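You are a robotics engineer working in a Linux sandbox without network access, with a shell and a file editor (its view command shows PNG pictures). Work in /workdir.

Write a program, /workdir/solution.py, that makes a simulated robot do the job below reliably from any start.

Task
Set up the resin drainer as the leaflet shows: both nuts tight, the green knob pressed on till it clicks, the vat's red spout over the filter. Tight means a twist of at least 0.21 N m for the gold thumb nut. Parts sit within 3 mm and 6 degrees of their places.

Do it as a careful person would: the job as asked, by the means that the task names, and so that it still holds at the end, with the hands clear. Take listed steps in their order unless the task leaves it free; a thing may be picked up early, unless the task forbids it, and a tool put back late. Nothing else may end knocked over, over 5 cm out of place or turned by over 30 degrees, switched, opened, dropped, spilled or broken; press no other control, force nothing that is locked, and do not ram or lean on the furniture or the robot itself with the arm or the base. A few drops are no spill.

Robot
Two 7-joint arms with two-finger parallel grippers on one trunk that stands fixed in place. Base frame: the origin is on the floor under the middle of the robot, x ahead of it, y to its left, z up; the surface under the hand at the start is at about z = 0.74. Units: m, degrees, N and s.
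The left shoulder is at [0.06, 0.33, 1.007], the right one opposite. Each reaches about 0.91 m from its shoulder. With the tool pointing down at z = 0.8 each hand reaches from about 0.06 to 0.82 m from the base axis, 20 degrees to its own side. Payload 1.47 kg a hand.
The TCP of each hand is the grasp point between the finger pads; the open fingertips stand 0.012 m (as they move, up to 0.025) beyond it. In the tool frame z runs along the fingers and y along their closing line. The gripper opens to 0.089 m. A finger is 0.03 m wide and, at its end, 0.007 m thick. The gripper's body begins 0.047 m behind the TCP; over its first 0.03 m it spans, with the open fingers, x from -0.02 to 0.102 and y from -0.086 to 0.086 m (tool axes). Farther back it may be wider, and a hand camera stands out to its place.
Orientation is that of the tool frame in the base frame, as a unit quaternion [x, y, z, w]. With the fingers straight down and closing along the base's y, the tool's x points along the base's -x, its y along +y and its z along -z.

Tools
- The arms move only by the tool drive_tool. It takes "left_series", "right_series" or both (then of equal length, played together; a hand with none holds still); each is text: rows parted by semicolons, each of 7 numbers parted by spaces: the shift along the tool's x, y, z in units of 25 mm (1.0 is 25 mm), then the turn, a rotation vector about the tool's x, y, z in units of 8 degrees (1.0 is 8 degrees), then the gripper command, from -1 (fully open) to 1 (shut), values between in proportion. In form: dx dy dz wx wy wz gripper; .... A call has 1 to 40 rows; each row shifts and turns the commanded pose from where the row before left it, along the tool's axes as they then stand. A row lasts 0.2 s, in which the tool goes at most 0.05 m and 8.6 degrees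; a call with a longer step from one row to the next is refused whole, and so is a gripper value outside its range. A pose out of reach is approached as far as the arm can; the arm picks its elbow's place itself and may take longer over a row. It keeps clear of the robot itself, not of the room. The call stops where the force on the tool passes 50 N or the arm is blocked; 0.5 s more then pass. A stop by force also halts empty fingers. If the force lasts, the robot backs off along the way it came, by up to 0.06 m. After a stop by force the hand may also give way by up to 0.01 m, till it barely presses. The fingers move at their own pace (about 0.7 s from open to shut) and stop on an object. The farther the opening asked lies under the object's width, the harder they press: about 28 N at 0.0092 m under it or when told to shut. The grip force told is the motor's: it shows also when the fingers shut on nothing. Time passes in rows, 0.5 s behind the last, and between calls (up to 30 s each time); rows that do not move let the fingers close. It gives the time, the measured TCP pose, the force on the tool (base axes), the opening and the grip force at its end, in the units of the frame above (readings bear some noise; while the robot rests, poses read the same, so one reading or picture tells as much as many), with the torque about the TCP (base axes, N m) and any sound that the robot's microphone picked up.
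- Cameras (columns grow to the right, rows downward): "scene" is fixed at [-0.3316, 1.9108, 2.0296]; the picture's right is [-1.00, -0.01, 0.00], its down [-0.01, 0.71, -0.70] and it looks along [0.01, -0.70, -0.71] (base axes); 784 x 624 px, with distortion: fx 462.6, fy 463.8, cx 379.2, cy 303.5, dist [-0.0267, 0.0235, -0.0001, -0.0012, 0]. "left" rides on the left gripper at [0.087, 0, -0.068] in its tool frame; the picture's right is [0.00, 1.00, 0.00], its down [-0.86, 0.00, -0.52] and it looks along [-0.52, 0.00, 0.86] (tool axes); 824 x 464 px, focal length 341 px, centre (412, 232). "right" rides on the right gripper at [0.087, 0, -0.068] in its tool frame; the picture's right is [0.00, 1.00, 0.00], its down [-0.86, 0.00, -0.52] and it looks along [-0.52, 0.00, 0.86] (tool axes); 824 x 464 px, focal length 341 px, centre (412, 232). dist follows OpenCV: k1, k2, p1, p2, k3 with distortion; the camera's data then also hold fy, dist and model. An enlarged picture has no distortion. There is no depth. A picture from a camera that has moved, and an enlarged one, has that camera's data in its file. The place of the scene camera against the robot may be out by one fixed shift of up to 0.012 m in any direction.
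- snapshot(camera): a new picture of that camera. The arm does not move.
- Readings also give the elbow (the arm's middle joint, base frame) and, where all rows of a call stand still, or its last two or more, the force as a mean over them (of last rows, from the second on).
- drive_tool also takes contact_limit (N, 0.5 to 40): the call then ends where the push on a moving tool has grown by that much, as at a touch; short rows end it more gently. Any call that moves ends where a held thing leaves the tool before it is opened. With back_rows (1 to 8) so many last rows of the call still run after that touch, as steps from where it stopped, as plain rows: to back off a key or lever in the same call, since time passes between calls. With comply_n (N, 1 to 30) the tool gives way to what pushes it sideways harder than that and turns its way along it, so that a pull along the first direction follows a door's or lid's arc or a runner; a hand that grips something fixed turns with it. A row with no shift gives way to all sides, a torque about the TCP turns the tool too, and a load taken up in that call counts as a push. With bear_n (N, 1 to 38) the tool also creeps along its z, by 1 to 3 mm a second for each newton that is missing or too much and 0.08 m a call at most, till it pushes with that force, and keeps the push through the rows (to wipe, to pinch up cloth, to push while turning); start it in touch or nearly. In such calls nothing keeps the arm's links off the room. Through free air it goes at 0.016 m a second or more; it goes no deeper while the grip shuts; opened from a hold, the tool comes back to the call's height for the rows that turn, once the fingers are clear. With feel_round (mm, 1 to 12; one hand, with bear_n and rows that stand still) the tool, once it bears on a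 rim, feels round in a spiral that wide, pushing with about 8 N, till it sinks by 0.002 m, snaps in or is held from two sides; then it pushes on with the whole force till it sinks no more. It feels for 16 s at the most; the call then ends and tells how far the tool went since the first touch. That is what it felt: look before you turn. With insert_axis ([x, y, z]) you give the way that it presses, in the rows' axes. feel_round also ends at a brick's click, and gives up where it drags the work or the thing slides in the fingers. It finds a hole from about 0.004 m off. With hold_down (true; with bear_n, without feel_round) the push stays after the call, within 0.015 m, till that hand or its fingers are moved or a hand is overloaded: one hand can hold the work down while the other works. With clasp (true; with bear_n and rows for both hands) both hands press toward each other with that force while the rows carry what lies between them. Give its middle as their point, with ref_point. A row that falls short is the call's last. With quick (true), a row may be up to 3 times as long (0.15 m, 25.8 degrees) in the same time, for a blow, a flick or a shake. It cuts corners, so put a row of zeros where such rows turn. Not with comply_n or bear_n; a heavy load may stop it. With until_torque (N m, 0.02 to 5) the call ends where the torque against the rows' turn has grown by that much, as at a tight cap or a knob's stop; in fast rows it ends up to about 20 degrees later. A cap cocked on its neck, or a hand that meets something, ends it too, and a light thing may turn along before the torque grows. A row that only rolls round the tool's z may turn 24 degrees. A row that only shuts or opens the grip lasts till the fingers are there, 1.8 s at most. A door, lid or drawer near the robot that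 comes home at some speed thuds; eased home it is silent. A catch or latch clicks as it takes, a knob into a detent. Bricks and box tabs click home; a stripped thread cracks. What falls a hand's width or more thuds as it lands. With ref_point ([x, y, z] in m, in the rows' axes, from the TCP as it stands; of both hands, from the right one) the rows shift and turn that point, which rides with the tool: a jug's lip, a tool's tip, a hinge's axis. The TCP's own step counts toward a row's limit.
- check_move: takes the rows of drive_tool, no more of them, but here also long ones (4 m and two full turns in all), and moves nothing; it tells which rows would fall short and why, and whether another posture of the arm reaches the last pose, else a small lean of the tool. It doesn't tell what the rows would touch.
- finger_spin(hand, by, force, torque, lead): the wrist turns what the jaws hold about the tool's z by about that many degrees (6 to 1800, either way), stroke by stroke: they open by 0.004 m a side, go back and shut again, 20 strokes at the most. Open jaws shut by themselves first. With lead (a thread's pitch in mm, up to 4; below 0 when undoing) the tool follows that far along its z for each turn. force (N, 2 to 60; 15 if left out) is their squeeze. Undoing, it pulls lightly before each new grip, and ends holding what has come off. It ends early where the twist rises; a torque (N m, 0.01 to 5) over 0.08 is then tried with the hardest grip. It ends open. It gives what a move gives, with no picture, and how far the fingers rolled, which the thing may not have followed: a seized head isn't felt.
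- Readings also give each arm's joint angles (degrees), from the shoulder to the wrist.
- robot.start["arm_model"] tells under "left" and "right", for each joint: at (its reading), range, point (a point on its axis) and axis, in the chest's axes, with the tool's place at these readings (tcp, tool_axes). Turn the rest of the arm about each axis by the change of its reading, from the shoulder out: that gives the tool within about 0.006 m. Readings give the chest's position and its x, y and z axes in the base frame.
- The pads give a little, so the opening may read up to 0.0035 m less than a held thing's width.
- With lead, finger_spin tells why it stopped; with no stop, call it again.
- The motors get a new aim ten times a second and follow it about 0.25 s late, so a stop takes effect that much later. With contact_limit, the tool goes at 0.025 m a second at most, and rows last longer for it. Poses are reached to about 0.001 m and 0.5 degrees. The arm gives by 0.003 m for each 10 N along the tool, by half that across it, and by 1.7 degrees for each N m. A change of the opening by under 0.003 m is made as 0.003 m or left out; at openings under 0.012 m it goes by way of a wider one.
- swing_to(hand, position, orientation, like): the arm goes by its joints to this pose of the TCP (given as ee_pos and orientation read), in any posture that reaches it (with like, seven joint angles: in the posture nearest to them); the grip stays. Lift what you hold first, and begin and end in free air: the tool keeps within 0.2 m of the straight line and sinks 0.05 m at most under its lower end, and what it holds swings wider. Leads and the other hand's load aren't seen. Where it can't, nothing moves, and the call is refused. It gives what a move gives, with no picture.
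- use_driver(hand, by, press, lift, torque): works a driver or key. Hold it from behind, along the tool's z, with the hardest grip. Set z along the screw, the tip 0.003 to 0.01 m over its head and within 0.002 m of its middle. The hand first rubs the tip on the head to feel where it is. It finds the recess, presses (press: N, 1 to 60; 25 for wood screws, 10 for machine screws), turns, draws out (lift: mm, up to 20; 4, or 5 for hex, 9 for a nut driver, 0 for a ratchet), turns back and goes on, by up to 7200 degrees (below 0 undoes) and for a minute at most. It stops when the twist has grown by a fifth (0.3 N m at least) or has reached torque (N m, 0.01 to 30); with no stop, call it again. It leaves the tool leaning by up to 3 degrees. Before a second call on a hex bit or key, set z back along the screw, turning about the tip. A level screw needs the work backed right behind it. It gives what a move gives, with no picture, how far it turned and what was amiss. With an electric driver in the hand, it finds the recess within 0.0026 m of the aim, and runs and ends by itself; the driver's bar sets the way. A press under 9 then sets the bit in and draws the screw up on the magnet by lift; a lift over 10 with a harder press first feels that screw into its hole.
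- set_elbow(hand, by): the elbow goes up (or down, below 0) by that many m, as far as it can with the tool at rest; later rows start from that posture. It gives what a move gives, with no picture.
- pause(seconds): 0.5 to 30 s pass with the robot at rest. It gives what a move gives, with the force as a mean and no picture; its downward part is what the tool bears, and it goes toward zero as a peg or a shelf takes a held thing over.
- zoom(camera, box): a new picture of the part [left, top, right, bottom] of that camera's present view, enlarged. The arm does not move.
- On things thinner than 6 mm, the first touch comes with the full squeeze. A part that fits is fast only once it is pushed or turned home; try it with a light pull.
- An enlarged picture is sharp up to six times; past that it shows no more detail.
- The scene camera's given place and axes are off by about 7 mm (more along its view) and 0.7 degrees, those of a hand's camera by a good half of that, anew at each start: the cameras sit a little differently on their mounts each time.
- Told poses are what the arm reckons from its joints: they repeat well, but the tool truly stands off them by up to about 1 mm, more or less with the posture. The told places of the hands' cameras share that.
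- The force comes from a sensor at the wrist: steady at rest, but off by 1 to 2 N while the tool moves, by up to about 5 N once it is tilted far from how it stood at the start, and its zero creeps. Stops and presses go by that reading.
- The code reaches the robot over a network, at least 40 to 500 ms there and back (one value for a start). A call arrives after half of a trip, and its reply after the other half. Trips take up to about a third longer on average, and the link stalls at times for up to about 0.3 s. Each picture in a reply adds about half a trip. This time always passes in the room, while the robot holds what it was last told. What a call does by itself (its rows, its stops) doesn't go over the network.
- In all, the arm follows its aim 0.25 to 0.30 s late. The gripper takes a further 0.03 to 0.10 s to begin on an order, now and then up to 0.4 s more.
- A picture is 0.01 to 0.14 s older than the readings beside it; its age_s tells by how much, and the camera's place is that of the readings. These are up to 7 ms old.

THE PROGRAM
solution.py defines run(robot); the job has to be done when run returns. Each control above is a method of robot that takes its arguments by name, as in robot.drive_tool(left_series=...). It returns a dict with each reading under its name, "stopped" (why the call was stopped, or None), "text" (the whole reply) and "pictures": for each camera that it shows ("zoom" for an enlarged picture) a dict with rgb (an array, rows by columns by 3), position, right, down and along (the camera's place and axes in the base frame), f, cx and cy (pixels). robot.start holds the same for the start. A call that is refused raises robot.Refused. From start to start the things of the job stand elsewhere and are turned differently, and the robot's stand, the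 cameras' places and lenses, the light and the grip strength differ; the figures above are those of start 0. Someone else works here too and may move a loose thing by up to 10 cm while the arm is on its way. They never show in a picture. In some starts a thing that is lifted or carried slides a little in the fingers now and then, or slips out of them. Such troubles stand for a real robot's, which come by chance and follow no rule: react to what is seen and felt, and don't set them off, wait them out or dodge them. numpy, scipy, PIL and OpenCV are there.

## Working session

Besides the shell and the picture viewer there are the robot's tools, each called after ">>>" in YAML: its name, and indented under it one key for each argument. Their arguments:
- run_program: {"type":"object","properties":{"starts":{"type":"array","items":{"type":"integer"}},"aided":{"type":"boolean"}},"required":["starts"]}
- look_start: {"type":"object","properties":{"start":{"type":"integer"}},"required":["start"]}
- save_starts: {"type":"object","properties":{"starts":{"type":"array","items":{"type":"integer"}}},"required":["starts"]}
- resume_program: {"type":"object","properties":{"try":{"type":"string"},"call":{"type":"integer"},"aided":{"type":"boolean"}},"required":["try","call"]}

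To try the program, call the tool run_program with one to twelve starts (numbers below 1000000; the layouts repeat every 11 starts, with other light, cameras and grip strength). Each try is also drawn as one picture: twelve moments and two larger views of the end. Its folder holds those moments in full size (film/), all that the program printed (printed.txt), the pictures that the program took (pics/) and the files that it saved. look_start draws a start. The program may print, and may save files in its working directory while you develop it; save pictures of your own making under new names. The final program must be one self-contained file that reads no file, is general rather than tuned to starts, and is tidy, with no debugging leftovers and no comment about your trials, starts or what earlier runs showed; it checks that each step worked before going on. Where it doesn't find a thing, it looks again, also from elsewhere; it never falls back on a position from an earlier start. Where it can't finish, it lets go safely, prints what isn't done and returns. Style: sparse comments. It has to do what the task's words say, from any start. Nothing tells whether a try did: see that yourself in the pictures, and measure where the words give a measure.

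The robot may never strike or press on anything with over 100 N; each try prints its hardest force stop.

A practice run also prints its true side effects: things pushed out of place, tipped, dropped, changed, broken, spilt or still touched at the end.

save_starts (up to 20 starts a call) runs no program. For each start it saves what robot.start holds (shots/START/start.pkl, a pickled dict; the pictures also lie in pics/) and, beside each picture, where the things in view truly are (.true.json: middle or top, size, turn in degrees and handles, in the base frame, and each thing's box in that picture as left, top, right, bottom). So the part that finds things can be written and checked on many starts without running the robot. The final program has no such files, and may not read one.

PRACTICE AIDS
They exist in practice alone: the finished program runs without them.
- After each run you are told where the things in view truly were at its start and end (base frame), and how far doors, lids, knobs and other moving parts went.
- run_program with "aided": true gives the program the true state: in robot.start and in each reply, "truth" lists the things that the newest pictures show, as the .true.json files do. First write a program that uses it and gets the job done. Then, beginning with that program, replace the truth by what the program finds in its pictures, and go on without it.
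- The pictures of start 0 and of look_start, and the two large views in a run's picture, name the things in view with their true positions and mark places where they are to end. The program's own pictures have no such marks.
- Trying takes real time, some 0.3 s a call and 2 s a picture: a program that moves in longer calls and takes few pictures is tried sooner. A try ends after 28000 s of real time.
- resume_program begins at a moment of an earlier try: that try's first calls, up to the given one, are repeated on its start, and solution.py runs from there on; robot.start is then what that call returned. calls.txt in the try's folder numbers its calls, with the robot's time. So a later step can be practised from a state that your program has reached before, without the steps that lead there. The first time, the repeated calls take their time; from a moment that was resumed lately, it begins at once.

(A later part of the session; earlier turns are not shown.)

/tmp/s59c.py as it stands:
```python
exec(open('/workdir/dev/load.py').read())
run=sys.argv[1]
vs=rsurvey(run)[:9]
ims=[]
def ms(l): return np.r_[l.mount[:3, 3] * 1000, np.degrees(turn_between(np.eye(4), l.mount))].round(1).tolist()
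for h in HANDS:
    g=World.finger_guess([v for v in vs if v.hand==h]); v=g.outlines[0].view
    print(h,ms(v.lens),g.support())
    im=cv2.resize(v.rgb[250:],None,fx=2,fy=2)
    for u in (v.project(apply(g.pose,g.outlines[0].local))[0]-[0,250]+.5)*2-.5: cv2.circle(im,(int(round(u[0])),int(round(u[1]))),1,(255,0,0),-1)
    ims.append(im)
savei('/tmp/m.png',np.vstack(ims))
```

View /tmp/m.png

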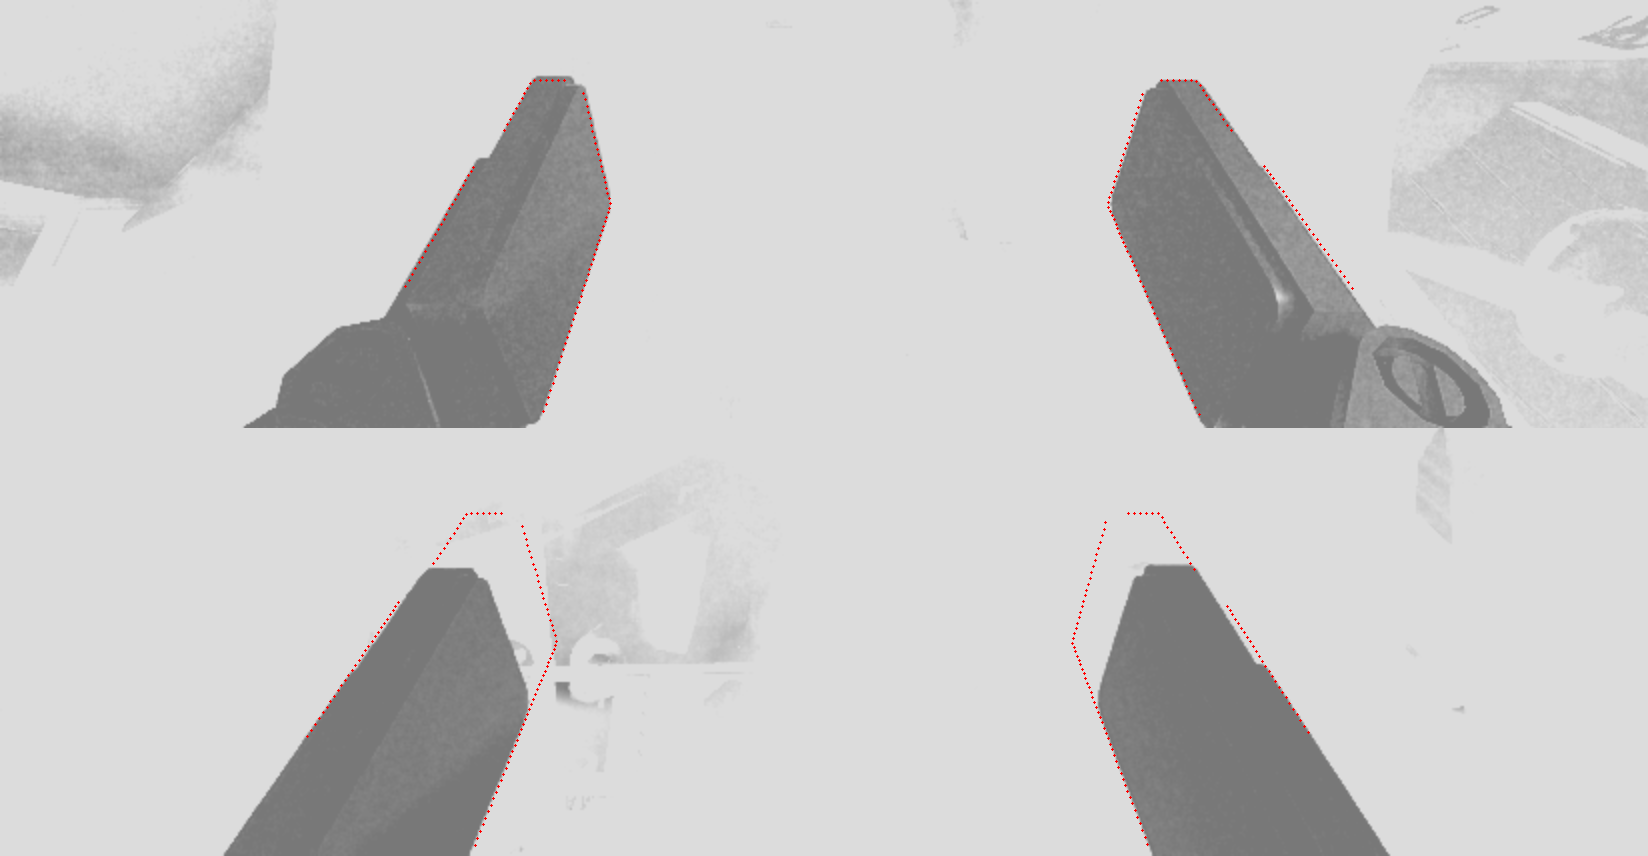

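```bash
cd /workdir && python3 dev/lg.py 031_62 0 260 -f | cut -c1-150 | grep -v NOROUTE | head -50; echo; python3 dev/lg.py 031_62 1500 1600 | cut -c1-170
```

```text
 25.6 < find leaflet 0.63 [ 0.86 -0.32 0.87] on None [0.63]
 25.6 < find cradle 0.73 [ 0.42 -0.34 0.77] on None [0.73] T[-4. -2.2 0.1] yaw 0.3
 25.6 < find base 0.66 [ 0.56 -0.05 0.76] on None [0.66] T[-2. 4.2 -0.2] yaw 0.5
 25.6 < find block 0.65 [0.52 0.27 0.76] on None [0.65] T[3.4 3.4 0. ] yaw -0.0
 25.6 < find vat 0.65 [ 0.69 -0.29 0.75] on None [0.65 0.44] T[-9. -1.7 -0.1] yaw 1.0
 25.6 < find leaflet 0.63 [ 0.86 -0.32 0.87] on None [0.63]
 25.6 < find cradle 0.74 [ 0.42 -0.34 0.77] on None [0.74] T[-4.1 -2.1 0.1] yaw 0.3
 25.6 < find base 0.66 [ 0.57 -0.05 0.76] on None [0.66] T[ 2.9 3.8 -0.2] yaw -0.4 [2s]
 25.6 < find block 0.71 [0.52 0.27 0.76] on None [0.71] T[ 3.1 4.2 -0. ] yaw 0.1
 25.6 < find vat 0.63 [ 0.69 -0.29 0.75] on None [0.63 0.45] T[-8.8 -1.3 -0.1] yaw 1.1
 25.6 < find post1 0.95 [0.56 0.36 0.84] on block [0.95] T[3.3 3. 0.5] tilt 0.8/0 yaw 0.1
 25.6 < find post2 0.80 [0.57 0.3 0.84] on block [0.95 0.55 0.39] T[3.2 2.8 0.5] tilt 1.2/0 yaw -3.3
 25.6 < find scraper 0.71 [0.5 0.17 0.81] on block [0.71 0 0.04] T[ 3.4 3.7 -0.2] tilt 2.8/2 yaw 0.1
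 25.6 < find funnel 0.89 [0.39 0.29 0.76] on None [0.28 0.95] T[ 3.4 3.4 -0.1] tilt 65.0/65
 25.6 < find knob 0.00
 25.6 < find cap 0.00
 25.6 < find filter 0.83 [0.68 0.45 0.76] on None [0.83 0.77 0.48 0.72] T[5.1 5.3 0.1] [2s]
 25.6 < find spindle 0.73 [0.92 0.33 0.81] on None [0.73 0.3] T[-3.2 -2.3 -0.5]
 25.6 < find roll 0.79 [0.74 0.19 0.8 ] on None [0.79 0.31] T[2.8 5.8 0. ]
 25.6 < find bottle 0.00
 25.6 < find nut1 0.76 [ 0.68 -0.47 0.75] on None [0.76 0.83 0.71]
 25.6 < find nut2 0.63 [ 0.6 -0.55 0.75] on None [0.63 0.67 0.71]
 25.6 > search ==== cap
 64.7 PRINT there is no free route for the right arm
 80.9 < find cap 0.82 [0.68 0.37 0.75] on None [0.82 0.67 0.74 0.68] T[2.3 5.2 0.1] [4s]
 93.8 < find cap 0.96 [0.68 0.37 0.75] on None [0.23 0.96 0.55 1.02 1.01] T[ 1.3 -0.7 0.1] [2s]
 93.8 > search ==== bottle
 123.9 < find bottle 0.63 [0.84 0.41 0.79] on None [0.63 0.39 0.41] T[-1.4 -2.5 0. ] [4s]
 133.7 < find bottle 1.04 [0.84 0.41 0.79] on None [0 1.04 1.05 1.04] T[ 0.2 -1. 0. ] [2s]
 133.7 PRINT SHOVE bottle [843.17 413.01 790. ]
 152.4 PRINT to [842.63 462.07 790. ]
 152.4 > search ==== bottle
 161.2 < find bottle 0.80 [0.84 0.46 0.79] on None [0 0.8 0.87 0.85] T[-0.2 -1.1 0. ] [3s]
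 170.5 < find bottle 0.82 [0.84 0.47 0.79] on None ASKEW [0 0.78 0.93 0.9] T[-0.8 -0.2 2.4] tilt 0.4/0 [3s]
 170.5 > search ==== funnel
 179.4 < find funnel 1.03 [0.39 0.29 0.76] on None [0.34 1.06 0.37 1.05 1.05] T[-1. 2.3 -0.1] tilt 65.0/65 [3s]
 190.4 < find funnel 0.94 [0.39 0.29 0.76] on None [0.3 0.97 0.29 0.99 0.98] T[-0.7 1.5 -0.1] tilt 65.0/65 [4s]
 190.4 > search ==== knob
 226.1 < find knob 0.68 [ 0.81 -0.02 0.76] on None ASKEW [0.5 0.6 0.78 0.76] T[-1.5 2.3 10.4] tilt 24.2/0 [4s]
 234.5 < find knob 1.06 [ 0.81 -0.02 0.75] on None [1.06 0.89 1.07 1.07] T[-1.6 -0.1 0.3]
 234.5 > fetch cap l g0(0) 0.5+0.4=0.9 to [ 0.48 -0.07]

1525.7 < lower height 0.5 off [ 0.2 -0.7]
1529.5 < confirm filter seat d[ 0.1 -0.2 0.8] 60.0deg
1529.5 > fetch knob l g6(-45) 2.4+0.4=2.8 to [ 0.63 -0.14]
1538.2 refit v296 knob False [0.05] 193 tint 0.00 1.00 36 d[0. 0. 0.] 0.0deg T[-58.8 26.4 0.3]
1538.2 GONE v296 knob tint 0.00 1.00 36
1538.2 < find knob 1.11 [ 0.87 -0.05 0.75] on None [1.11] T[-0.2 -0.1 0.3]
1541.0 PRINT the knob is not where it was; trying again
1541.0 PRINT the knob can't be taken as it lies; trying again
1541.0 > search ==== knob
1550.0 < find knob 1.03 [ 0.87 -0.05 0.75] on None [0 1.03 0.94 1.06 1.04] T[-2.3 -0.6 0.3] [2s]
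1557.9 < find knob 1.07 [ 0.87 -0.05 0.75] on None [0 1.07 0.89 1.09 1.09] T[-1.4 -0.4 0.3] [2s]
1557.9 PRINT SHOVE knob [869.64 -51.37 749.35]
1557.9 PRINT to [869.64 -51.37 749.35]
1557.9 > search ==== knob
1564.2 < find knob 1.05 [ 0.87 -0.05 0.75] on None [0 1.05 0.95 1.06 1.05] T[-2.4 -0.4 0.3]
1571.9 < find knob 1.07 [ 0.87 -0.05 0.75] on None [0 1.07 0.85 1.08 0.98] T[-1.2 -0.2 0.3] [2s]
1571.9 PRINT the knob can't be taken as it lies; trying again
1571.9 > search ==== knob
1581.5 < find knob 1.06 [ 0.87 -0.05 0.75] on None [0 1.06 0.95 0.42 0] T[-2.6 -0.5 0.3]
1589.0 < find knob 1.06 [ 0.87 -0.05 0.75] on None [0 1.06 0.82 1.09 1.03] T[-1.3 -0.2 0.3] [2s]
1589.0 PRINT the knob can't be taken as it lies; trying again
1589.0 > search ==== knob
1598.8 < find knob 1.05 [ 0.87 -0.05 0.75] on None [0 1.05 0.94 1.08 1.11] T[-2.4 -0.3 0.3] [2s]
```

```bash
cd /workdir && cat src/k_tactics.py; sed -n 1,211p src/g_plan.py
```

```text
# ---------------------------------------------------------------- which hand, which grip, by way of where

STEPS = (("cap", "scraper"), ("bottle", "spindle"), ("funnel", "roll"), ("filter", "knob"), ("post1", "post2"),
         ("cradle",), ("nut1", "nut2"), ("vat",))
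ORDER = [name for step in STEPS for name in step]
HOVER, HOLE = 0.04, 0.028
YAWS = np.arange(0, 360, 15.0)


class Transfer:
    """One hand takes a part by one grip and brings it to a goal."""

    def __init__(self, name, pick, put, goal, cost):
        self.name, self.pick, self.put, self.goal, self.cost = name, pick, put, goal, cost
        self.blockers = pick.blockers | put.blockers


def cheapest(options):
    return min((option for option in options if option), key=lambda option: option.cost, default=None)


class Tactics:
    def __init__(self, rig, world):
        self.rig, self.world, self.shunned, self.parked, self.blocked = rig, world, {}, {}, []

    def planner(self, hand, poses=None):
        poses = self.world.poses if poses is None else poses
        return Planner(self.rig, hand, self.world.room(), poses, self.parked.get(other(hand)))

    def choose_parking(self):
        for hand, side in zip(HANDS, (1, -1)):
            poses = np.concatenate([shift(x, side * y, 1.16) @ hand_down(YAWS) for x, y in ((0.27, 0.4), (0.33, 0.34))])
            way = self.planner(hand).way(poses, Stroke(), Stroke(), travel=0.2, costs=np.repeat([0, 0.6], len(YAWS)))
            self.parked[hand] = way.joints if way else self.rig.joints(hand)

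    def pick(self, planner, name, pose, grip, movable=()):
        load, touched = skin_balls(name, inverse(grip.pose)), planner.touching(name, pose, 0.002)
        sunk = SEATS[name].depth if SEATS[name].parent in touched else HOLE if "block" in touched else 0.01
        lift, way = Stroke(Z * (sunk + HOVER), 0, grip.width, load), None
        for come in (Stroke(back=0.07, opening=grip.wide, around=grip),
                     Stroke(Z * 0.065, 0.015, grip.wide, around=grip, cost=0.3)):
            if not way or way.cost > 1.5:
                way = cheapest([way, planner.way(alike(name, pose) @ grip.pose, come, lift, name, touched, movable)])
        if way:
            way.grip = grip
            way.cost += grip.cost + self.shunned.get((kind(name), planner.hand, grip), 0)
        return way

    def put(self, planner, name, in_hand, grip, goals, depth, movable=()):
        come, way = Stroke(Z * (depth + HOVER), 0, grip.width, skin_balls(name, in_hand)), None
        touched = planner.touching(name, goals[0], 0.004) if depth else []
        for go in (Stroke(back=0.06, opening=grip.loose, around=grip),
                   Stroke(Z * 0.055, 0.005, grip.loose, around=grip, cost=0.3)):
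            if not way or way.cost > 1.5:
                way = cheapest([way, planner.way(goals @ inverse(in_hand), come, go, name, touched, movable)])
        return way

    def transfer(self, name, poses, goals, depth, movable, picks=None, limit=np.inf):
        """The cheapest transfer of a part, among things that stand at poses, to one of the goals."""
        picks, best = {} if picks is None else picks, None
        rest = {known: pose for known, pose in poses.items() if known != name}
        planners = {hand: (self.planner(hand, poses), self.planner(hand, rest)) for hand in HANDS}
        for grip in sorted(part(name).grips, key=lambda grip: grip.cost):
            for hand, (before, after) in planners.items():
                if grip.cost + 0.4 > limit:
                    return best
                if (hand, grip) not in picks:
                    picks[hand, grip] = self.pick(before, name, poses[name], grip, movable)
                pick = picks[hand, grip]
                if pick and pick.cost + 0.2 < limit:
                    after.now = pick.joints
                    put = self.put(after, name, inverse(grip.pose), grip, goals, depth, movable)
                    if put and pick.cost + put.cost < limit:
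                        best = Transfer(name, pick, put, goals[put.index], pick.cost + put.cost)
                        limit = best.cost
        return best

    def future(self, name):
        """How things will stand when it is the part's turn, and which of them will still be loose."""
        before = [earlier for earlier in ORDER[:ORDER.index(name)] if earlier not in self.world.placed]
        poses = {**self.world.poses, **{earlier: self.world.seat(earlier) for earlier in before}}
        return poses, [loose for loose in self.world.loose() if loose not in before and loose != name]

    def to_seat(self, name, pose=None, limit=np.inf):
        poses, movable = self.future(name)
        poses[name] = poses[name] if pose is None else pose
        return self.transfer(name, poses, alike(name, self.world.seat(name)), SEATS[name].depth, movable, None, limit)

    def reachable(self, name, poses, movable):
        planners = [self.planner(hand, poses) for hand in HANDS]
        movable = [loose for loose in movable if loose != name]
        return any(self.pick(planner, name, poses[name], grip, movable) for grip in part(name).grips for planner in planners)

    def press(self, top):
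        """A way to bring the tips of the shut fingers down on a point."""
        tilts = np.array(MILD)
        tips = [Grip(0, 0, tilt, beyond=15 / np.tan(np.radians(abs(tilt) or 90))).pose for tilt in tilts]
        poses = np.concatenate([shift(*top[:3, 3]) @ rot_z(YAWS) @ pose for pose in tips])
        stroke, costs = Stroke(Z * 0.04, 0.0, 0.0), np.repeat(np.abs(tilts) / 15, len(YAWS))
        return cheapest(self.planner(hand).way(poses, stroke, stroke, "knob", ["roll", "spindle"], costs=costs)
                        for hand in HANDS)

    def wrench(self, name):
        """A way to take hold of a nut, and the angle that the hand can then turn it clockwise."""
        seat, best = self.world.seat(name), (np.inf, None, 0)
        for grip in part(name).grips[:len(MILD)]:
            for hand in HANDS:
                if grip.cost + 0.8 < best[0]:
                    way, sweep = self.planner(hand, {**self.world.poses, name: seat}).sweep(shift(*seat[:3, 3]), grip, name)
                    if way and way.cost + grip.cost + 300 / sweep < best[0]:
                        way.grip, best = grip, (way.cost + grip.cost + 300 / sweep, way, sweep)
        return best[1:]

    def shove(self, name):
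        """A way for the shut fingers to push a part that can't be gripped to where it has more room."""
        world, pose, ways = self.world, self.world.poses[name], []
        planners, skin = [self.planner(hand) for hand in HANDS], skin_balls(name, pose)
        tips = np.array([mm(0, side) @ rot_z(turn) @ Grip(0, 0, tilt, beyond=0).pose
                         for side in (0, 8, -8) for turn in (0, 90, 180, 270) for tilt in (0, 25, -25)])
        for yaw in np.degrees(np.arctan2(pose[1, 2], pose[0, 2])) + YAWS[::2]:
            ahead = shift(*middle(name, pose)) @ rot_z(yaw)
            come, push = Stroke(Z * 0.08, opening=0.0), Stroke(ahead[:3, 0] * 0.06, opening=0.0)
            path = (skin + np.linspace(0, 1, 6)[:, None, None] * [*push.world, 0]).reshape(-1, 1, 4)
            gaps = np.min(list(planners[0].gaps(path, [name, "room"]).values()), axis=0).reshape(6, -1)
            end = (ahead[:3, 3] + push.world)[:2]
            if gaps.min() < min(gaps[0].min(), 0) - 0.002 or min(*end - world.low, *world.high - end) < 0.07:
                continue
            x, y, z = apply(inverse(ahead), skin[:, :3]).T
            poses = ahead @ shift(x[np.abs(y) < 0.025].min() - 0.021, 0, max(z.min() + 0.004, -0.015)) @ tips
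            costs = np.where(planners[0].hand_gaps(poses, come, None, ())[name] < 0, np.inf, 0) - 200 * gaps[-1].mean()
            costs += np.linalg.norm(tips[:, :2, 3], axis=1) * 50 + np.abs(tips[:, 1, 1])
            ways += [planner.way(poses, come, push, name, costs=costs) for planner in planners]
        return cheapest(ways)

    def spots(self, name, near, count=7):
        """Free places on the bench, best first."""
        world = self.world
        grid = np.mgrid[0.29:0.72:0.02, -0.44:0.45:0.02].reshape(2, -1).T
        gap = np.minimum(grid[:, 0] - world.low[0] + 0.04, grid[:, 1] - world.low[1] - 0.03)
        for known, pose in world.poses.items():
            if known != name:
                points = apply(pose, part(known).skin)
                room = np.linalg.norm(grid[:, None] - points[:, :2], axis=2) - 0.15 * (points[:, 2] - BENCH)
                gap = np.minimum(gap, room.min(1) - 0.03 * (known == "base"))
        for spot in self.blocked:
            gap = np.minimum(gap, np.linalg.norm(grid - spot, axis=1) - 0.05)
        gap -= 0.8 * part(name).mesh.radius
        score = np.minimum(gap, 0.08) - 0.1 * np.abs(grid[:, 0] - 0.42) - 0.04 * np.linalg.norm(grid - near[:2], axis=1)
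        score[gap < 0.0] = -np.inf
        while count and np.isfinite(score.max()):
            spot, count = grid[score.argmax()], count - 1
            score[np.linalg.norm(grid - spot, axis=1) < 0.09] = -np.inf
            yield spot

    @staticmethod
    def resting(name, spot, rest):
        """The poses in which the part may lie so on that spot."""
        poses = shift(*spot, BENCH) @ rot_z(YAWS) @ shift(*-middle(name, rest)[:2]) @ rest
        return poses if abs(rest[2, 2]) > 0.99 else np.concatenate([alike(name, pose)[::2] for pose in poses[::2]])

    def to_spot(self, name, fixed=(), limit=np.inf):
        """The cheapest transfer to a free place from which the part can go on to its seat, failing that to any."""
        world, picks, best, tried, halfway = self.world, {}, None, 0, []
        movable = [loose for loose in world.loose() if loose != name and loose not in fixed]
        for rest in part(name).rests[name == "scraper":]:
            for spot in self.spots(name, middle(name, world.poses[name])):
                first = self.transfer(name, world.poses, self.resting(name, spot, rest), 0, movable, picks, limit - 1)
                second = first and self.to_seat(name, first.goal, limit - first.cost)
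                if second:
                    first.cost += second.cost
                    best, limit, tried = first, first.cost, tried + 1
                elif first:
                    first.cost += lean(rest) / 30
                    halfway.append(first)
                if tried >= 2 or (best and best.cost < 4):
                    return best
            if best:
                return best
        return cheapest(halfway) if np.isinf(limit) else None

    def viewpoint(self, point, seen_from, distance):
        """A way to bring a camera to where it sees the point, from another side than before."""
        poses = np.concatenate([hand_down(YAWS[::2], pitch) for pitch in (10, -10, -25, -40, -55)])
        poses = shift(*point) @ poses @ shift(*-(EYE + GAZE * distance))
        eyes = apply(poses, EYE[None])[:, 0]
        rays = point + (eyes - point)[:, None] * np.linspace(0.15, 1, 16)[:, None]
        rays = np.concatenate([rays, np.full(rays.shape[:2] + (1,), 0.004)], 2)
        costs = np.where(poses[:, 2, 3] < BENCH + distance - 0.12, np.inf, 1.5 * (1 - unit(eyes - point)[:, 2]))
        for eye in seen_from:
            costs += 3 * np.maximum(0, unit(eyes - point) @ unit(eye - point) - 0.6)
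        ways = []
        for hand in HANDS:
            planner = self.planner(hand)
            hidden = np.min(list(planner.gaps(rays, ["room"]).values()), axis=0, initial=1) < 0
            ways.append(planner.way(poses, Stroke(), Stroke(), costs=costs + 2 * hidden))
        return cheapest(ways)
# ---------------------------------------------------------------- planning

HOME = np.array([15.0, -25.0, 0.0, 120.0, 0.0, 80.0, 0.0])


class Stroke:
    """A straight move to or from a working pose, with the jaws' opening and what they hold or lie round."""

    def __init__(self, world=(0, 0, 0), back=0.0, opening=WIDEST, load=None, around=None, cost=0.0):
        self.world, self.back, self.opening = np.array(world, float), back, opening
        self.load, self.around, self.cost = load, around, cost

    def poses(self, working, share):
        return shift(*self.world * share) @ working @ shift(0, 0, -self.back * share)

    def shares(self, step):
        return np.linspace(0, 1, int((np.linalg.norm(self.world) + self.back) / step) + 2)


class Way:
    """How one hand comes to a working pose and leaves it."""

    def __init__(self, hand, index, pose, come, go, joints, cost, blockers):
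        self.hand, self.index, self.pose, self.come, self.go = hand, index, pose, come, go
        self.joints, self.cost, self.blockers = joints, cost, blockers
        self.grip = None


class Planner:
    """Plans for one hand among the things as they stand now."""

    def __init__(self, rig, hand, room, poses, mate=None):
        self.hand, self.chain, self.now = hand, rig.chain[hand], rig.joints(hand)
        self.things = {name: Obstacle(part(name).solids, pose) for name, pose in poses.items()}
        self.things["room"] = Obstacle(room)
        self.trunk = trunk(rig.chain.values())
        self.mate = rig.balls(other(hand), mate, 3)

    def gaps(self, balls, skip=()):
        return {name: thing.gaps(balls) for name, thing in self.things.items() if name not in skip}

    def touching(self, name, pose, within):
        return [known for known, gap in self.gaps(skin_balls(name, pose)[None], [name]).items() if gap[0] < within]

    def own_gap(self, arm, hand):
        """Gap of an arm and its hand to the rest of the robot."""
        both = np.concatenate([arm[:, 1:], hand], 1)
        return np.minimum.reduce([self.trunk.gaps(both), ball_gaps(both, self.mate) - 0.02,
                                  ball_gaps(hand, arm[:, :5])])

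    def hand_gaps(self, poses, stroke, work, touched):
        """Gaps of the gripper and its load along a stroke; the fingers may reach round the work."""
        along = np.stack([stroke.poses(poses, share) for share in stroke.shares(0.012)], 1)
        balls = gripper_balls(stroke.opening)
        gaps = self.gaps(carried(along, balls).reshape(len(poses), -1, 4), [work])
        if stroke.load is not None:
            swept = carried(along[:, ::2], stroke.load).reshape(len(poses), -1, 4)
            for name, gap in self.gaps(swept, ["room", work, *touched]).items():
                gaps[name] = np.minimum(gaps[name], gap)
        elif stroke.around:
            slim = balls * [1, 1, 1, 0.5] + [0, 0, 0, 0.0035]
            local = carried(stroke.around.pose @ inverse(poses)[:, None] @ along, slim)
            gaps[work] = Obstacle(part(work).solids).gaps(local.reshape(len(poses), -1, 4))
        return gaps

    def posture_cost(self, q, travel):
        elbow = self.chain.links(q)[1][:, 2, 3] - self.chain.shoulder[2]
        return (np.maximum(0, 30 - self.chain.room(q)) / 25 + np.maximum(0, 55 - q[:, 3]) / 30
                + np.maximum(0, 0.1 - elbow) * 4 + np.abs(q - HOME)[:, :6].sum(1) / 700
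                + travel * np.abs(q - self.now).max(1) / 250)

    def way(self, poses, come, go, work=None, touched=(), movable=(), travel=1.0, costs=0.0):
        """The best way to one of the poses, or None. Things in movable may stand in it, at a price."""
        def price(gaps):
            total = np.zeros(len(next(iter(gaps.values()))))
            for name, gap in gaps.items():
                total += np.where(gap < 0, 4.0 if name in movable else np.inf, 0)
            near = [gap for name, gap in gaps.items() if name not in ("room", work, *touched)]
            return total + np.clip(1 - np.min(near, axis=0, initial=1) / 0.015, 0, 1)

        index = np.flatnonzero(np.linalg.norm(poses[:, :3, 3] - self.chain.shoulder, axis=1) < 0.91)
        if not len(index):
            return None
        inward, outward = (self.hand_gaps(poses[index], stroke, work, touched) for stroke in (come, go))
        gaps = {name: np.minimum(inward.get(name, 1), outward.get(name, 1)) for name in {*inward, *outward}}
        cost = price(gaps) + (np.zeros(len(poses)) + costs)[index]
        free = np.flatnonzero(np.isfinite(cost))
        if not len(free):
            return None
        k, q = self.chain.solve(poses[index[free]], step=7.0, margin=10.0)
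        k = free[k]
        cost = cost[k] + self.posture_cost(q, travel)
        order = np.argsort(cost)
        for batch in np.split(order, [40, 200, 800, 2400])[:4]:
            if not len(batch):
                break
            working, total = poses[index[k[batch]]], cost[batch]
            arms, ends, sound = [], [], np.ones(len(batch), bool)
            for stroke in (come, go):
                at = q[batch]
                for share in stroke.shares(0.03):
                    at, left = self.chain.follow(at, stroke.poses(working, share), 3 if share else 0)
                    links = self.chain.links(at)
                    arms.append(arm_balls(links))
                    sound &= (left < 5e-4) & (self.chain.room(at) > 8) & (at[:, 3] > 29)
                    sound &= self.own_gap(arms[-1], carried(links[3], gripper_balls(stroke.opening)[:14])) > 0.005
                ends.append(at)
            arm_gaps = {name: gap - 0.004 for name, gap in self.gaps(np.concatenate(arms, 1)).items()}
            total = np.where(sound, total + price(arm_gaps), np.inf)
            best = total.argmin()
            if np.isfinite(total[best]):
                j = k[batch[best]]
                blockers = {name for name in movable if name in gaps and min(gaps[name][j], arm_gaps[name][best]) < 0}
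                return Way(self.hand, index[j], working[best], come, go, ends[0][best],
                           total[best] + come.cost + go.cost, blockers)
        return None

    def sweep(self, centre, grip, work):
        """The way to where the hand can turn a gripped thing farthest clockwise about the upright, and that angle."""
        step, stroke = 7.5, Stroke(back=0.05, opening=grip.loose, around=grip)
        poses = centre @ rot_z(-np.arange(0, 360, step)) @ grip.pose
        free = np.min(list(self.hand_gaps(poses, stroke, work, ()).values()), axis=0) > -0.0005
        k, q = self.chain.solve(poses, step=7.0, margin=13.0)
        k, q = k[free[k]], q[free[k]]
        alive, at, sweeps = np.arange(len(k)), q.copy(), np.zeros(len(k))
        for count in range(45):
            index, left = (k[alive] + count) % len(poses), 0.0
            if grip.tilt:
                at, left = self.chain.follow(at, poses[index], 2)
            else:
                at[:, 6] += step * self.chain.sign[6] * (count > 0)
            sound = free[index] & (left < 5e-4) & (self.chain.room(at) > 12) & (at[:, 3] > 36)
            if count % 3 == 0 and sound.any():
                links = self.chain.links(at)
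                sound &= self.own_gap(arm_balls(links), carried(links[3], gripper_balls(grip.loose)[:14])) > 0.005
                sound &= np.min(list(self.gaps(arm_balls(links)).values()), axis=0) > 0.004
            alive, at = alive[sound], at[sound]
            sweeps[alive] = count * step
            if not len(alive):
                break
        if not len(k) or sweeps.max() < 40:
            return None, 0
        cost = self.posture_cost(q, 0.5)
        for j in np.argsort(cost + 300 / np.maximum(sweeps, 1))[:20]:
            at, left = q[j:j + 1], 0.0
            for share in stroke.shares(0.02):
                at, left = self.chain.follow(at, stroke.poses(poses[k[j:j + 1]], share), 3)
            if left[0] < 5e-4 and self.chain.room(at[0]) > 8 and sweeps[j] >= 40:
                return Way(self.hand, k[j], poses[k[j]], stroke, stroke, at[0], cost[j], set()), sweeps[j]
        return None, 0

    def clearance(self, q, opening, load):
        """Least gap of the whole arm at each posture, with room for the load to slide down."""
        links = self.chain.links(q)
        arm, hand = arm_balls(links), carried(links[3], gripper_balls(opening))
        if load is not None:
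            hand = np.concatenate([hand, carried(links[3], load[::2]), carried(mm(z=-25) @ links[3], load[1::2])], 1)
        own = self.own_gap(arm, np.concatenate([hand[:, :14], hand[:, 14::6]], 1))
        return np.minimum(np.min(list(self.gaps(np.concatenate([arm, hand], 1)).values()), axis=0), own + 0.02)

    def route(self, goal, opening, load, seed=0):
        """Postures that lead to goal along free straight lines in joint space, or None."""
        ends = np.array([self.now, goal])
        end_tools, end_gaps = self.chain.tool(ends), self.clearance(ends, opening, load)

        def free(a, b):
            q = a + (b - a) * np.linspace(0, 1, int(np.linalg.norm(b - a) / 1.2) + 2)[:, None]
            for some in (q[::8], q):
                tools = self.chain.tool(some)[:, :3, 3]
                away = np.linalg.norm(tools[:, None] - end_tools[:, :3, 3], axis=2)
                needed = np.minimum(0.028, (np.minimum(end_gaps, 0.012) - 0.002 + 0.15 * away).min(1))
                if (self.clearance(some, opening, load) < needed).any():
                    return False
            return True

        rng, nodes, known = np.random.default_rng(seed), ends, {}
        for level in range(7):
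            if level:
                more = self.detours(ends, end_tools, level, rng)
                nodes = np.concatenate([nodes, more[self.clearance(more, opening, load) > 0.028]])
            length = np.abs(nodes[:, None] - nodes).max(2) + 0.3 * np.linalg.norm(nodes[:, None] - nodes, axis=2) + 45
            for _ in range(40):
                for (i, j), good in known.items():
                    length[i, j] = length[j, i] = length[i, j] if good else np.inf
                before = dijkstra(length, indices=1, return_predecessors=True)[1]
                if before[0] < 0:
                    break
                path = [0]
                while path[-1] != 1:
                    path.append(before[path[-1]])
                for leg in zip(path, path[1:]):
                    if leg not in known:
                        known[leg] = free(*nodes[list(leg)])
                    if not known[leg]:
                        break
                else:
                    return nodes[path[1:]]
        return None

    def detours(self, ends, tools, level, rng):
        """Postures to go by: the ends raised and drawn in, then more and more scattered ones."""
        share = rng.random((12 * level, 1))
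        q = np.concatenate([np.repeat(ends, 8, axis=0), ends[0] * (1 - share) + ends[1] * share])
        q[16:] += rng.normal(0, 8 * (level - 1), q[16:].shape)
        start = self.chain.tool(q)
        inward = unit((self.chain.shoulder - start[:, :3, 3]) * [1, 1, 0])
        step = inward * rng.uniform(0, 0.07 * level, (len(q), 1)) + Z * rng.uniform(0.03, 0.2, (len(q), 1))
        step[16:, 2] = np.maximum(0, BENCH + rng.uniform(0.25, 0.5, len(q) - 16) - start[16:, 2, 3])
        for share in np.linspace(0.25, 1, 4):
            q = self.chain.follow(q, shift(*step.T * share) @ start, 2)[0]
        return q[(self.chain.room(q) > 10) & (q[:, 3] > 35)]
```

```bash
cd /workdir && OMP_NUM_THREADS=1 python3 /tmp/s59c.py 031_62; cat src/b_kin.py src/f_clear.py
```

```text
left [0.9, 1.5, -1.9, -0.0, 0.0, -0.0] 1.0
right [-0.6, 1.7, -2.2, 0.0, -0.0, -0.0] 1.0
# ---------------------------------------------------------------- arm kinematics

class Chain:
    """A Z-Y-Z shoulder, an offset elbow and an offset wrist, measured from the arm model."""

    def __init__(self, model, chest):
        move, points, axes = chest, [], []
        for point, axis, at in zip(model["point"], model["axis"], model["at"]):
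            point, axis = np.array(point), unit(np.array(axis))
            points.append(apply(move, point[None])[0])
            axes.append(move[:3, :3] @ axis)
            turn = Rotation.from_rotvec(-np.radians(at) * axis).as_matrix()
            move = move @ frame(point - turn @ point, turn)
        tcp = apply(move, np.array([model["tcp"]]))[0]
        flat = np.array([1.0, 0.0, 1.0])
        self.shoulder = points[0]
        self.upper = (points[3] - points[0]) * flat
        self.fore = (points[5] - points[3]) * flat
        self.hand = (tcp - points[5]) * flat
        self.sign = np.sign(np.sum(axes, axis=1))
        self.low, self.high = np.array(model["range"]).T

    def links(self, q):
        """Frames of upper arm, forearm, wrist and tool."""
        q = np.moveaxis(np.asarray(q, float) * self.sign, -1, 0)
        upper = shift(*self.shoulder) @ rot_z(q[0]) @ rot_y(q[1]) @ rot_z(q[2])
        fore = upper @ shift(*self.upper) @ rot_y(q[3])
        wrist = fore @ shift(*self.fore) @ rot_z(q[4]) @ rot_y(q[5])
        return upper, fore, wrist, wrist @ shift(*self.hand) @ rot_z(q[6] + 180.0)

    def tool(self, q):
        return self.links(q)[3]

    def room(self, q):
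        return np.minimum(q - self.low, self.high - q).min(axis=-1)

    def solve(self, poses, step=6.0, margin=8.0):
        """All postures for the poses, by a sweep of the last joint: (pose index, joints)."""
        rolls = np.arange(self.low[6] + margin, self.high[6] - margin, step)
        index, roll = (a.ravel() for a in np.meshgrid(np.arange(len(poses)), rolls, indexing="ij"))
        wrist = (poses[index] @ rot_z(-roll - 180.0) @ shift(*-self.hand))[:, :3]
        line = wrist[:, :, 3] - self.shoulder
        a, b = np.linalg.norm(self.upper), np.linalg.norm(self.fore)
        bend = ((line ** 2).sum(1) - a * a - b * b) / (2 * a * b)
        index, roll, wrist, line, bend = (v[np.abs(bend) < 0.998] for v in (index, roll, wrist, line, bend))
        elbow = np.degrees(np.arccos(bend) + np.arctan2(self.upper[0], self.upper[2])
                           - np.arctan2(self.fore[0], self.fore[2]))
        bent = rot_y(elbow)[:, :3, :3]
        v, n, hinge = unit(self.upper + bent @ self.fore), unit(line), wrist[:, :, 1]
        w = np.cross(Y, v)
        along = (n * hinge).sum(1)
        e1 = unit(hinge - n * along[:, None])
        cos = -(bent[:, :, 2] * v).sum(1) * along / ((bent[:, :, 2] * w).sum(1) * (e1 * hinge).sum(1) + 1e-12)
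        found = []
        for side in (1, -1):
            m = e1 * cos[:, None] + side * np.cross(n, e1) * np.sqrt(np.maximum(1 - cos ** 2, 0))[:, None]
            upper = np.stack([n, m, np.cross(n, m)], 2) @ np.stack([v, w, np.cross(v, w)], 1)
            rest = np.swapaxes(upper @ bent, 1, 2) @ wrist[:, :, :3]
            for s in (1, -1):
                q = np.stack([np.arctan2(s * upper[:, 1, 2], s * upper[:, 0, 2]),
                              s * np.arccos(np.clip(upper[:, 2, 2], -1, 1)),
                              np.arctan2(s * upper[:, 2, 1], -s * upper[:, 2, 0]), np.radians(elbow),
                              np.arctan2(-rest[:, 0, 1], rest[:, 1, 1]),
                              np.arctan2(-rest[:, 2, 0], rest[:, 2, 2]), np.radians(roll)], 1)
                q = np.degrees(q) * self.sign
                good = (np.abs(cos) <= 1) & (self.room(q) >= margin)
                found.append((index[good], q[good]))
        return np.concatenate([f[0] for f in found]), np.concatenate([f[1] for f in found])

    def follow(self, q, poses, rounds=4):
        """Least joint motion to nearby poses, as the arm does it: (joints, what is left in m)."""
        q = np.array(q, float)
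        for k in range(rounds + 1):
            upper, fore, wrist, tool = self.links(q)
            error = np.concatenate([poses[:, :3, 3] - tool[:, :3, 3], 0.5 * np.cross(
                tool[:, :3, :3], poses[:, :3, :3], axis=1).sum(2)], 1)
            if k == rounds:
                return q, np.linalg.norm(error * [1, 1, 1, 0.2, 0.2, 0.2], axis=1)
            second = rot_z(q[:, 0] * self.sign[0])
            axes = np.stack([m[:, :3, i] for m, i in (
                (second, 2), (second, 1), (upper, 2), (fore, 1), (fore, 2), (wrist, 1), (wrist, 2))], 1)
            points = np.stack([m[:, :3, 3] for m in (upper, upper, upper, fore, wrist, wrist, tool)], 1)
            jt = np.concatenate([np.cross(axes, tool[:, None, :3, 3] - points), axes], 2)
            step = jt @ np.linalg.solve(np.swapaxes(jt, 1, 2) @ jt + 2e-5 * np.eye(6), error[..., None])
            q += np.degrees(np.clip(step[..., 0], -0.3, 0.3)) * self.sign


# ---------------------------------------------------------------- clearance

def gripper_balls(opening):
    """Balls (x, y, z, radius) round the gripper in the tool frame, with the margin each needs."""
    w, tip = opening * 500, fingertip(opening) * 1000
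    knee = np.array([np.interp(w, (0, 13.5, 29, 44.5), v) for v in ((41, 54, 66, 76), (-48, -52, -62, -73))])
    balls = [(x, y, z, 29) for x in (-4, 12) for y in (-28, 0, 28) for z in (-72,)]
    balls += [(0, y, z, 44) for y in (-16, 16) for z in (-100, -130)]
    balls += [(-42, 0, -103, 27), (50, 0, -112, 22), (70, 0, -100, 20), (90, 0, -86, 29)]
    for s in (1, -1):
        balls += [(x, s * (w + 3.5), tip - 3.5, 5) for x in (-11.5, -4, 4, 11.5)]
        balls += [(x, s * (w + 6.5), tip - z, 8.5) for x in (-9, 0, 9) for z in (15, 26, 37)]
        for t in (0, 1 / 3, 2 / 3, 1):
            y, z = (1 - t) * np.array([w + 8, tip - 50]) + t * knee
            balls.append((0, s * y, z, 15))
        balls.append((0, s * (knee[0] + 35) / 2, knee[1] / 2 - 45, 18))
    return np.array(balls) / 1000


ARM_BALLS = [np.array(balls) / 1000 for balls in (
    [(0, 0, 110, 80), (10, 0, 200, 75), (52, 0, 293, 95)],
    [(-55, 0, 50, 80), (-77, 0, 130, 65), (-77, 0, 200, 65), (-77, 0, 270, 75), (-77, 0, 342, 80)],
    [(-45, 0, 0, 65), (-76, 0, -25, 55), (-76, 0, 30, 55), (-76, 0, 80, 50)])]


def carried(poses, balls):
    """The balls, put at each of the poses."""
    centres = apply(poses, balls[:, :3])
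    return np.concatenate([centres, np.broadcast_to(balls[:, 3:], centres.shape[:-1] + (1,))], -1)


def arm_balls(links):
    return np.concatenate([carried(link, balls) for link, balls in zip(links, ARM_BALLS)], -2)


def ball_gaps(a, b):
    """Least gap between two sets of balls, for each leading index."""
    d = np.linalg.norm(a[..., :, None, :3] - b[..., None, :, :3], axis=-1)
    return (d - a[..., :, None, 3] - b[..., None, :, 3]).min((-1, -2))


class Obstacle:
    FAR = 0.04

    def __init__(self, solids, pose=np.eye(4)):
        self.solids = [(inverse(pose @ at), size) for at, size in solids]
        signs = np.array(np.meshgrid(*[(-1, 1)] * 3)).reshape(3, -1).T
        corners = np.concatenate([apply(pose @ at, signs * size[:3]) for at, size in solids])
        self.low, self.high = corners.min(0) - self.FAR, corners.max(0) + self.FAR

    def gaps(self, balls):
        """Least gap to each set of balls (sets by balls by 4), up to FAR."""
        near = np.ones(balls.shape[:2], bool)
        for k in range(3):
            near &= (balls[..., k] + balls[..., 3] > self.low[k]) & (balls[..., k] - balls[..., 3] < self.high[k])
        out = np.full(near.shape, self.FAR)
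        near_balls = balls[near]
        least = np.full(len(near_balls), self.FAR)
        for into, size in self.solids if len(near_balls) else ():
            x, y, z = (np.abs(apply(into, near_balls[:, :3])) - size[:3] + [size[3], size[3], 0]).T
            side = np.hypot(np.maximum(x, 0), np.maximum(y, 0)) + np.minimum(np.maximum(x, y), 0) - size[3]
            d = np.hypot(np.maximum(side, 0), np.maximum(z, 0)) + np.minimum(np.maximum(side, z), 0)
            least = np.minimum(least, d - near_balls[:, 3])
        out[near] = least
        return out.min(1)


def trunk(chains):
    """The robot's own stand."""
    solids = [drum(90, 0, 1420, (-50, 0)), box(300, 200, 1350, 1650, (0, 0)), box(260, 860, 560, 760, (30, 0))]
    return Obstacle(solids + [drum(80, 700, 1080, chain.shoulder[:2] * 1000) for chain in chains])
```

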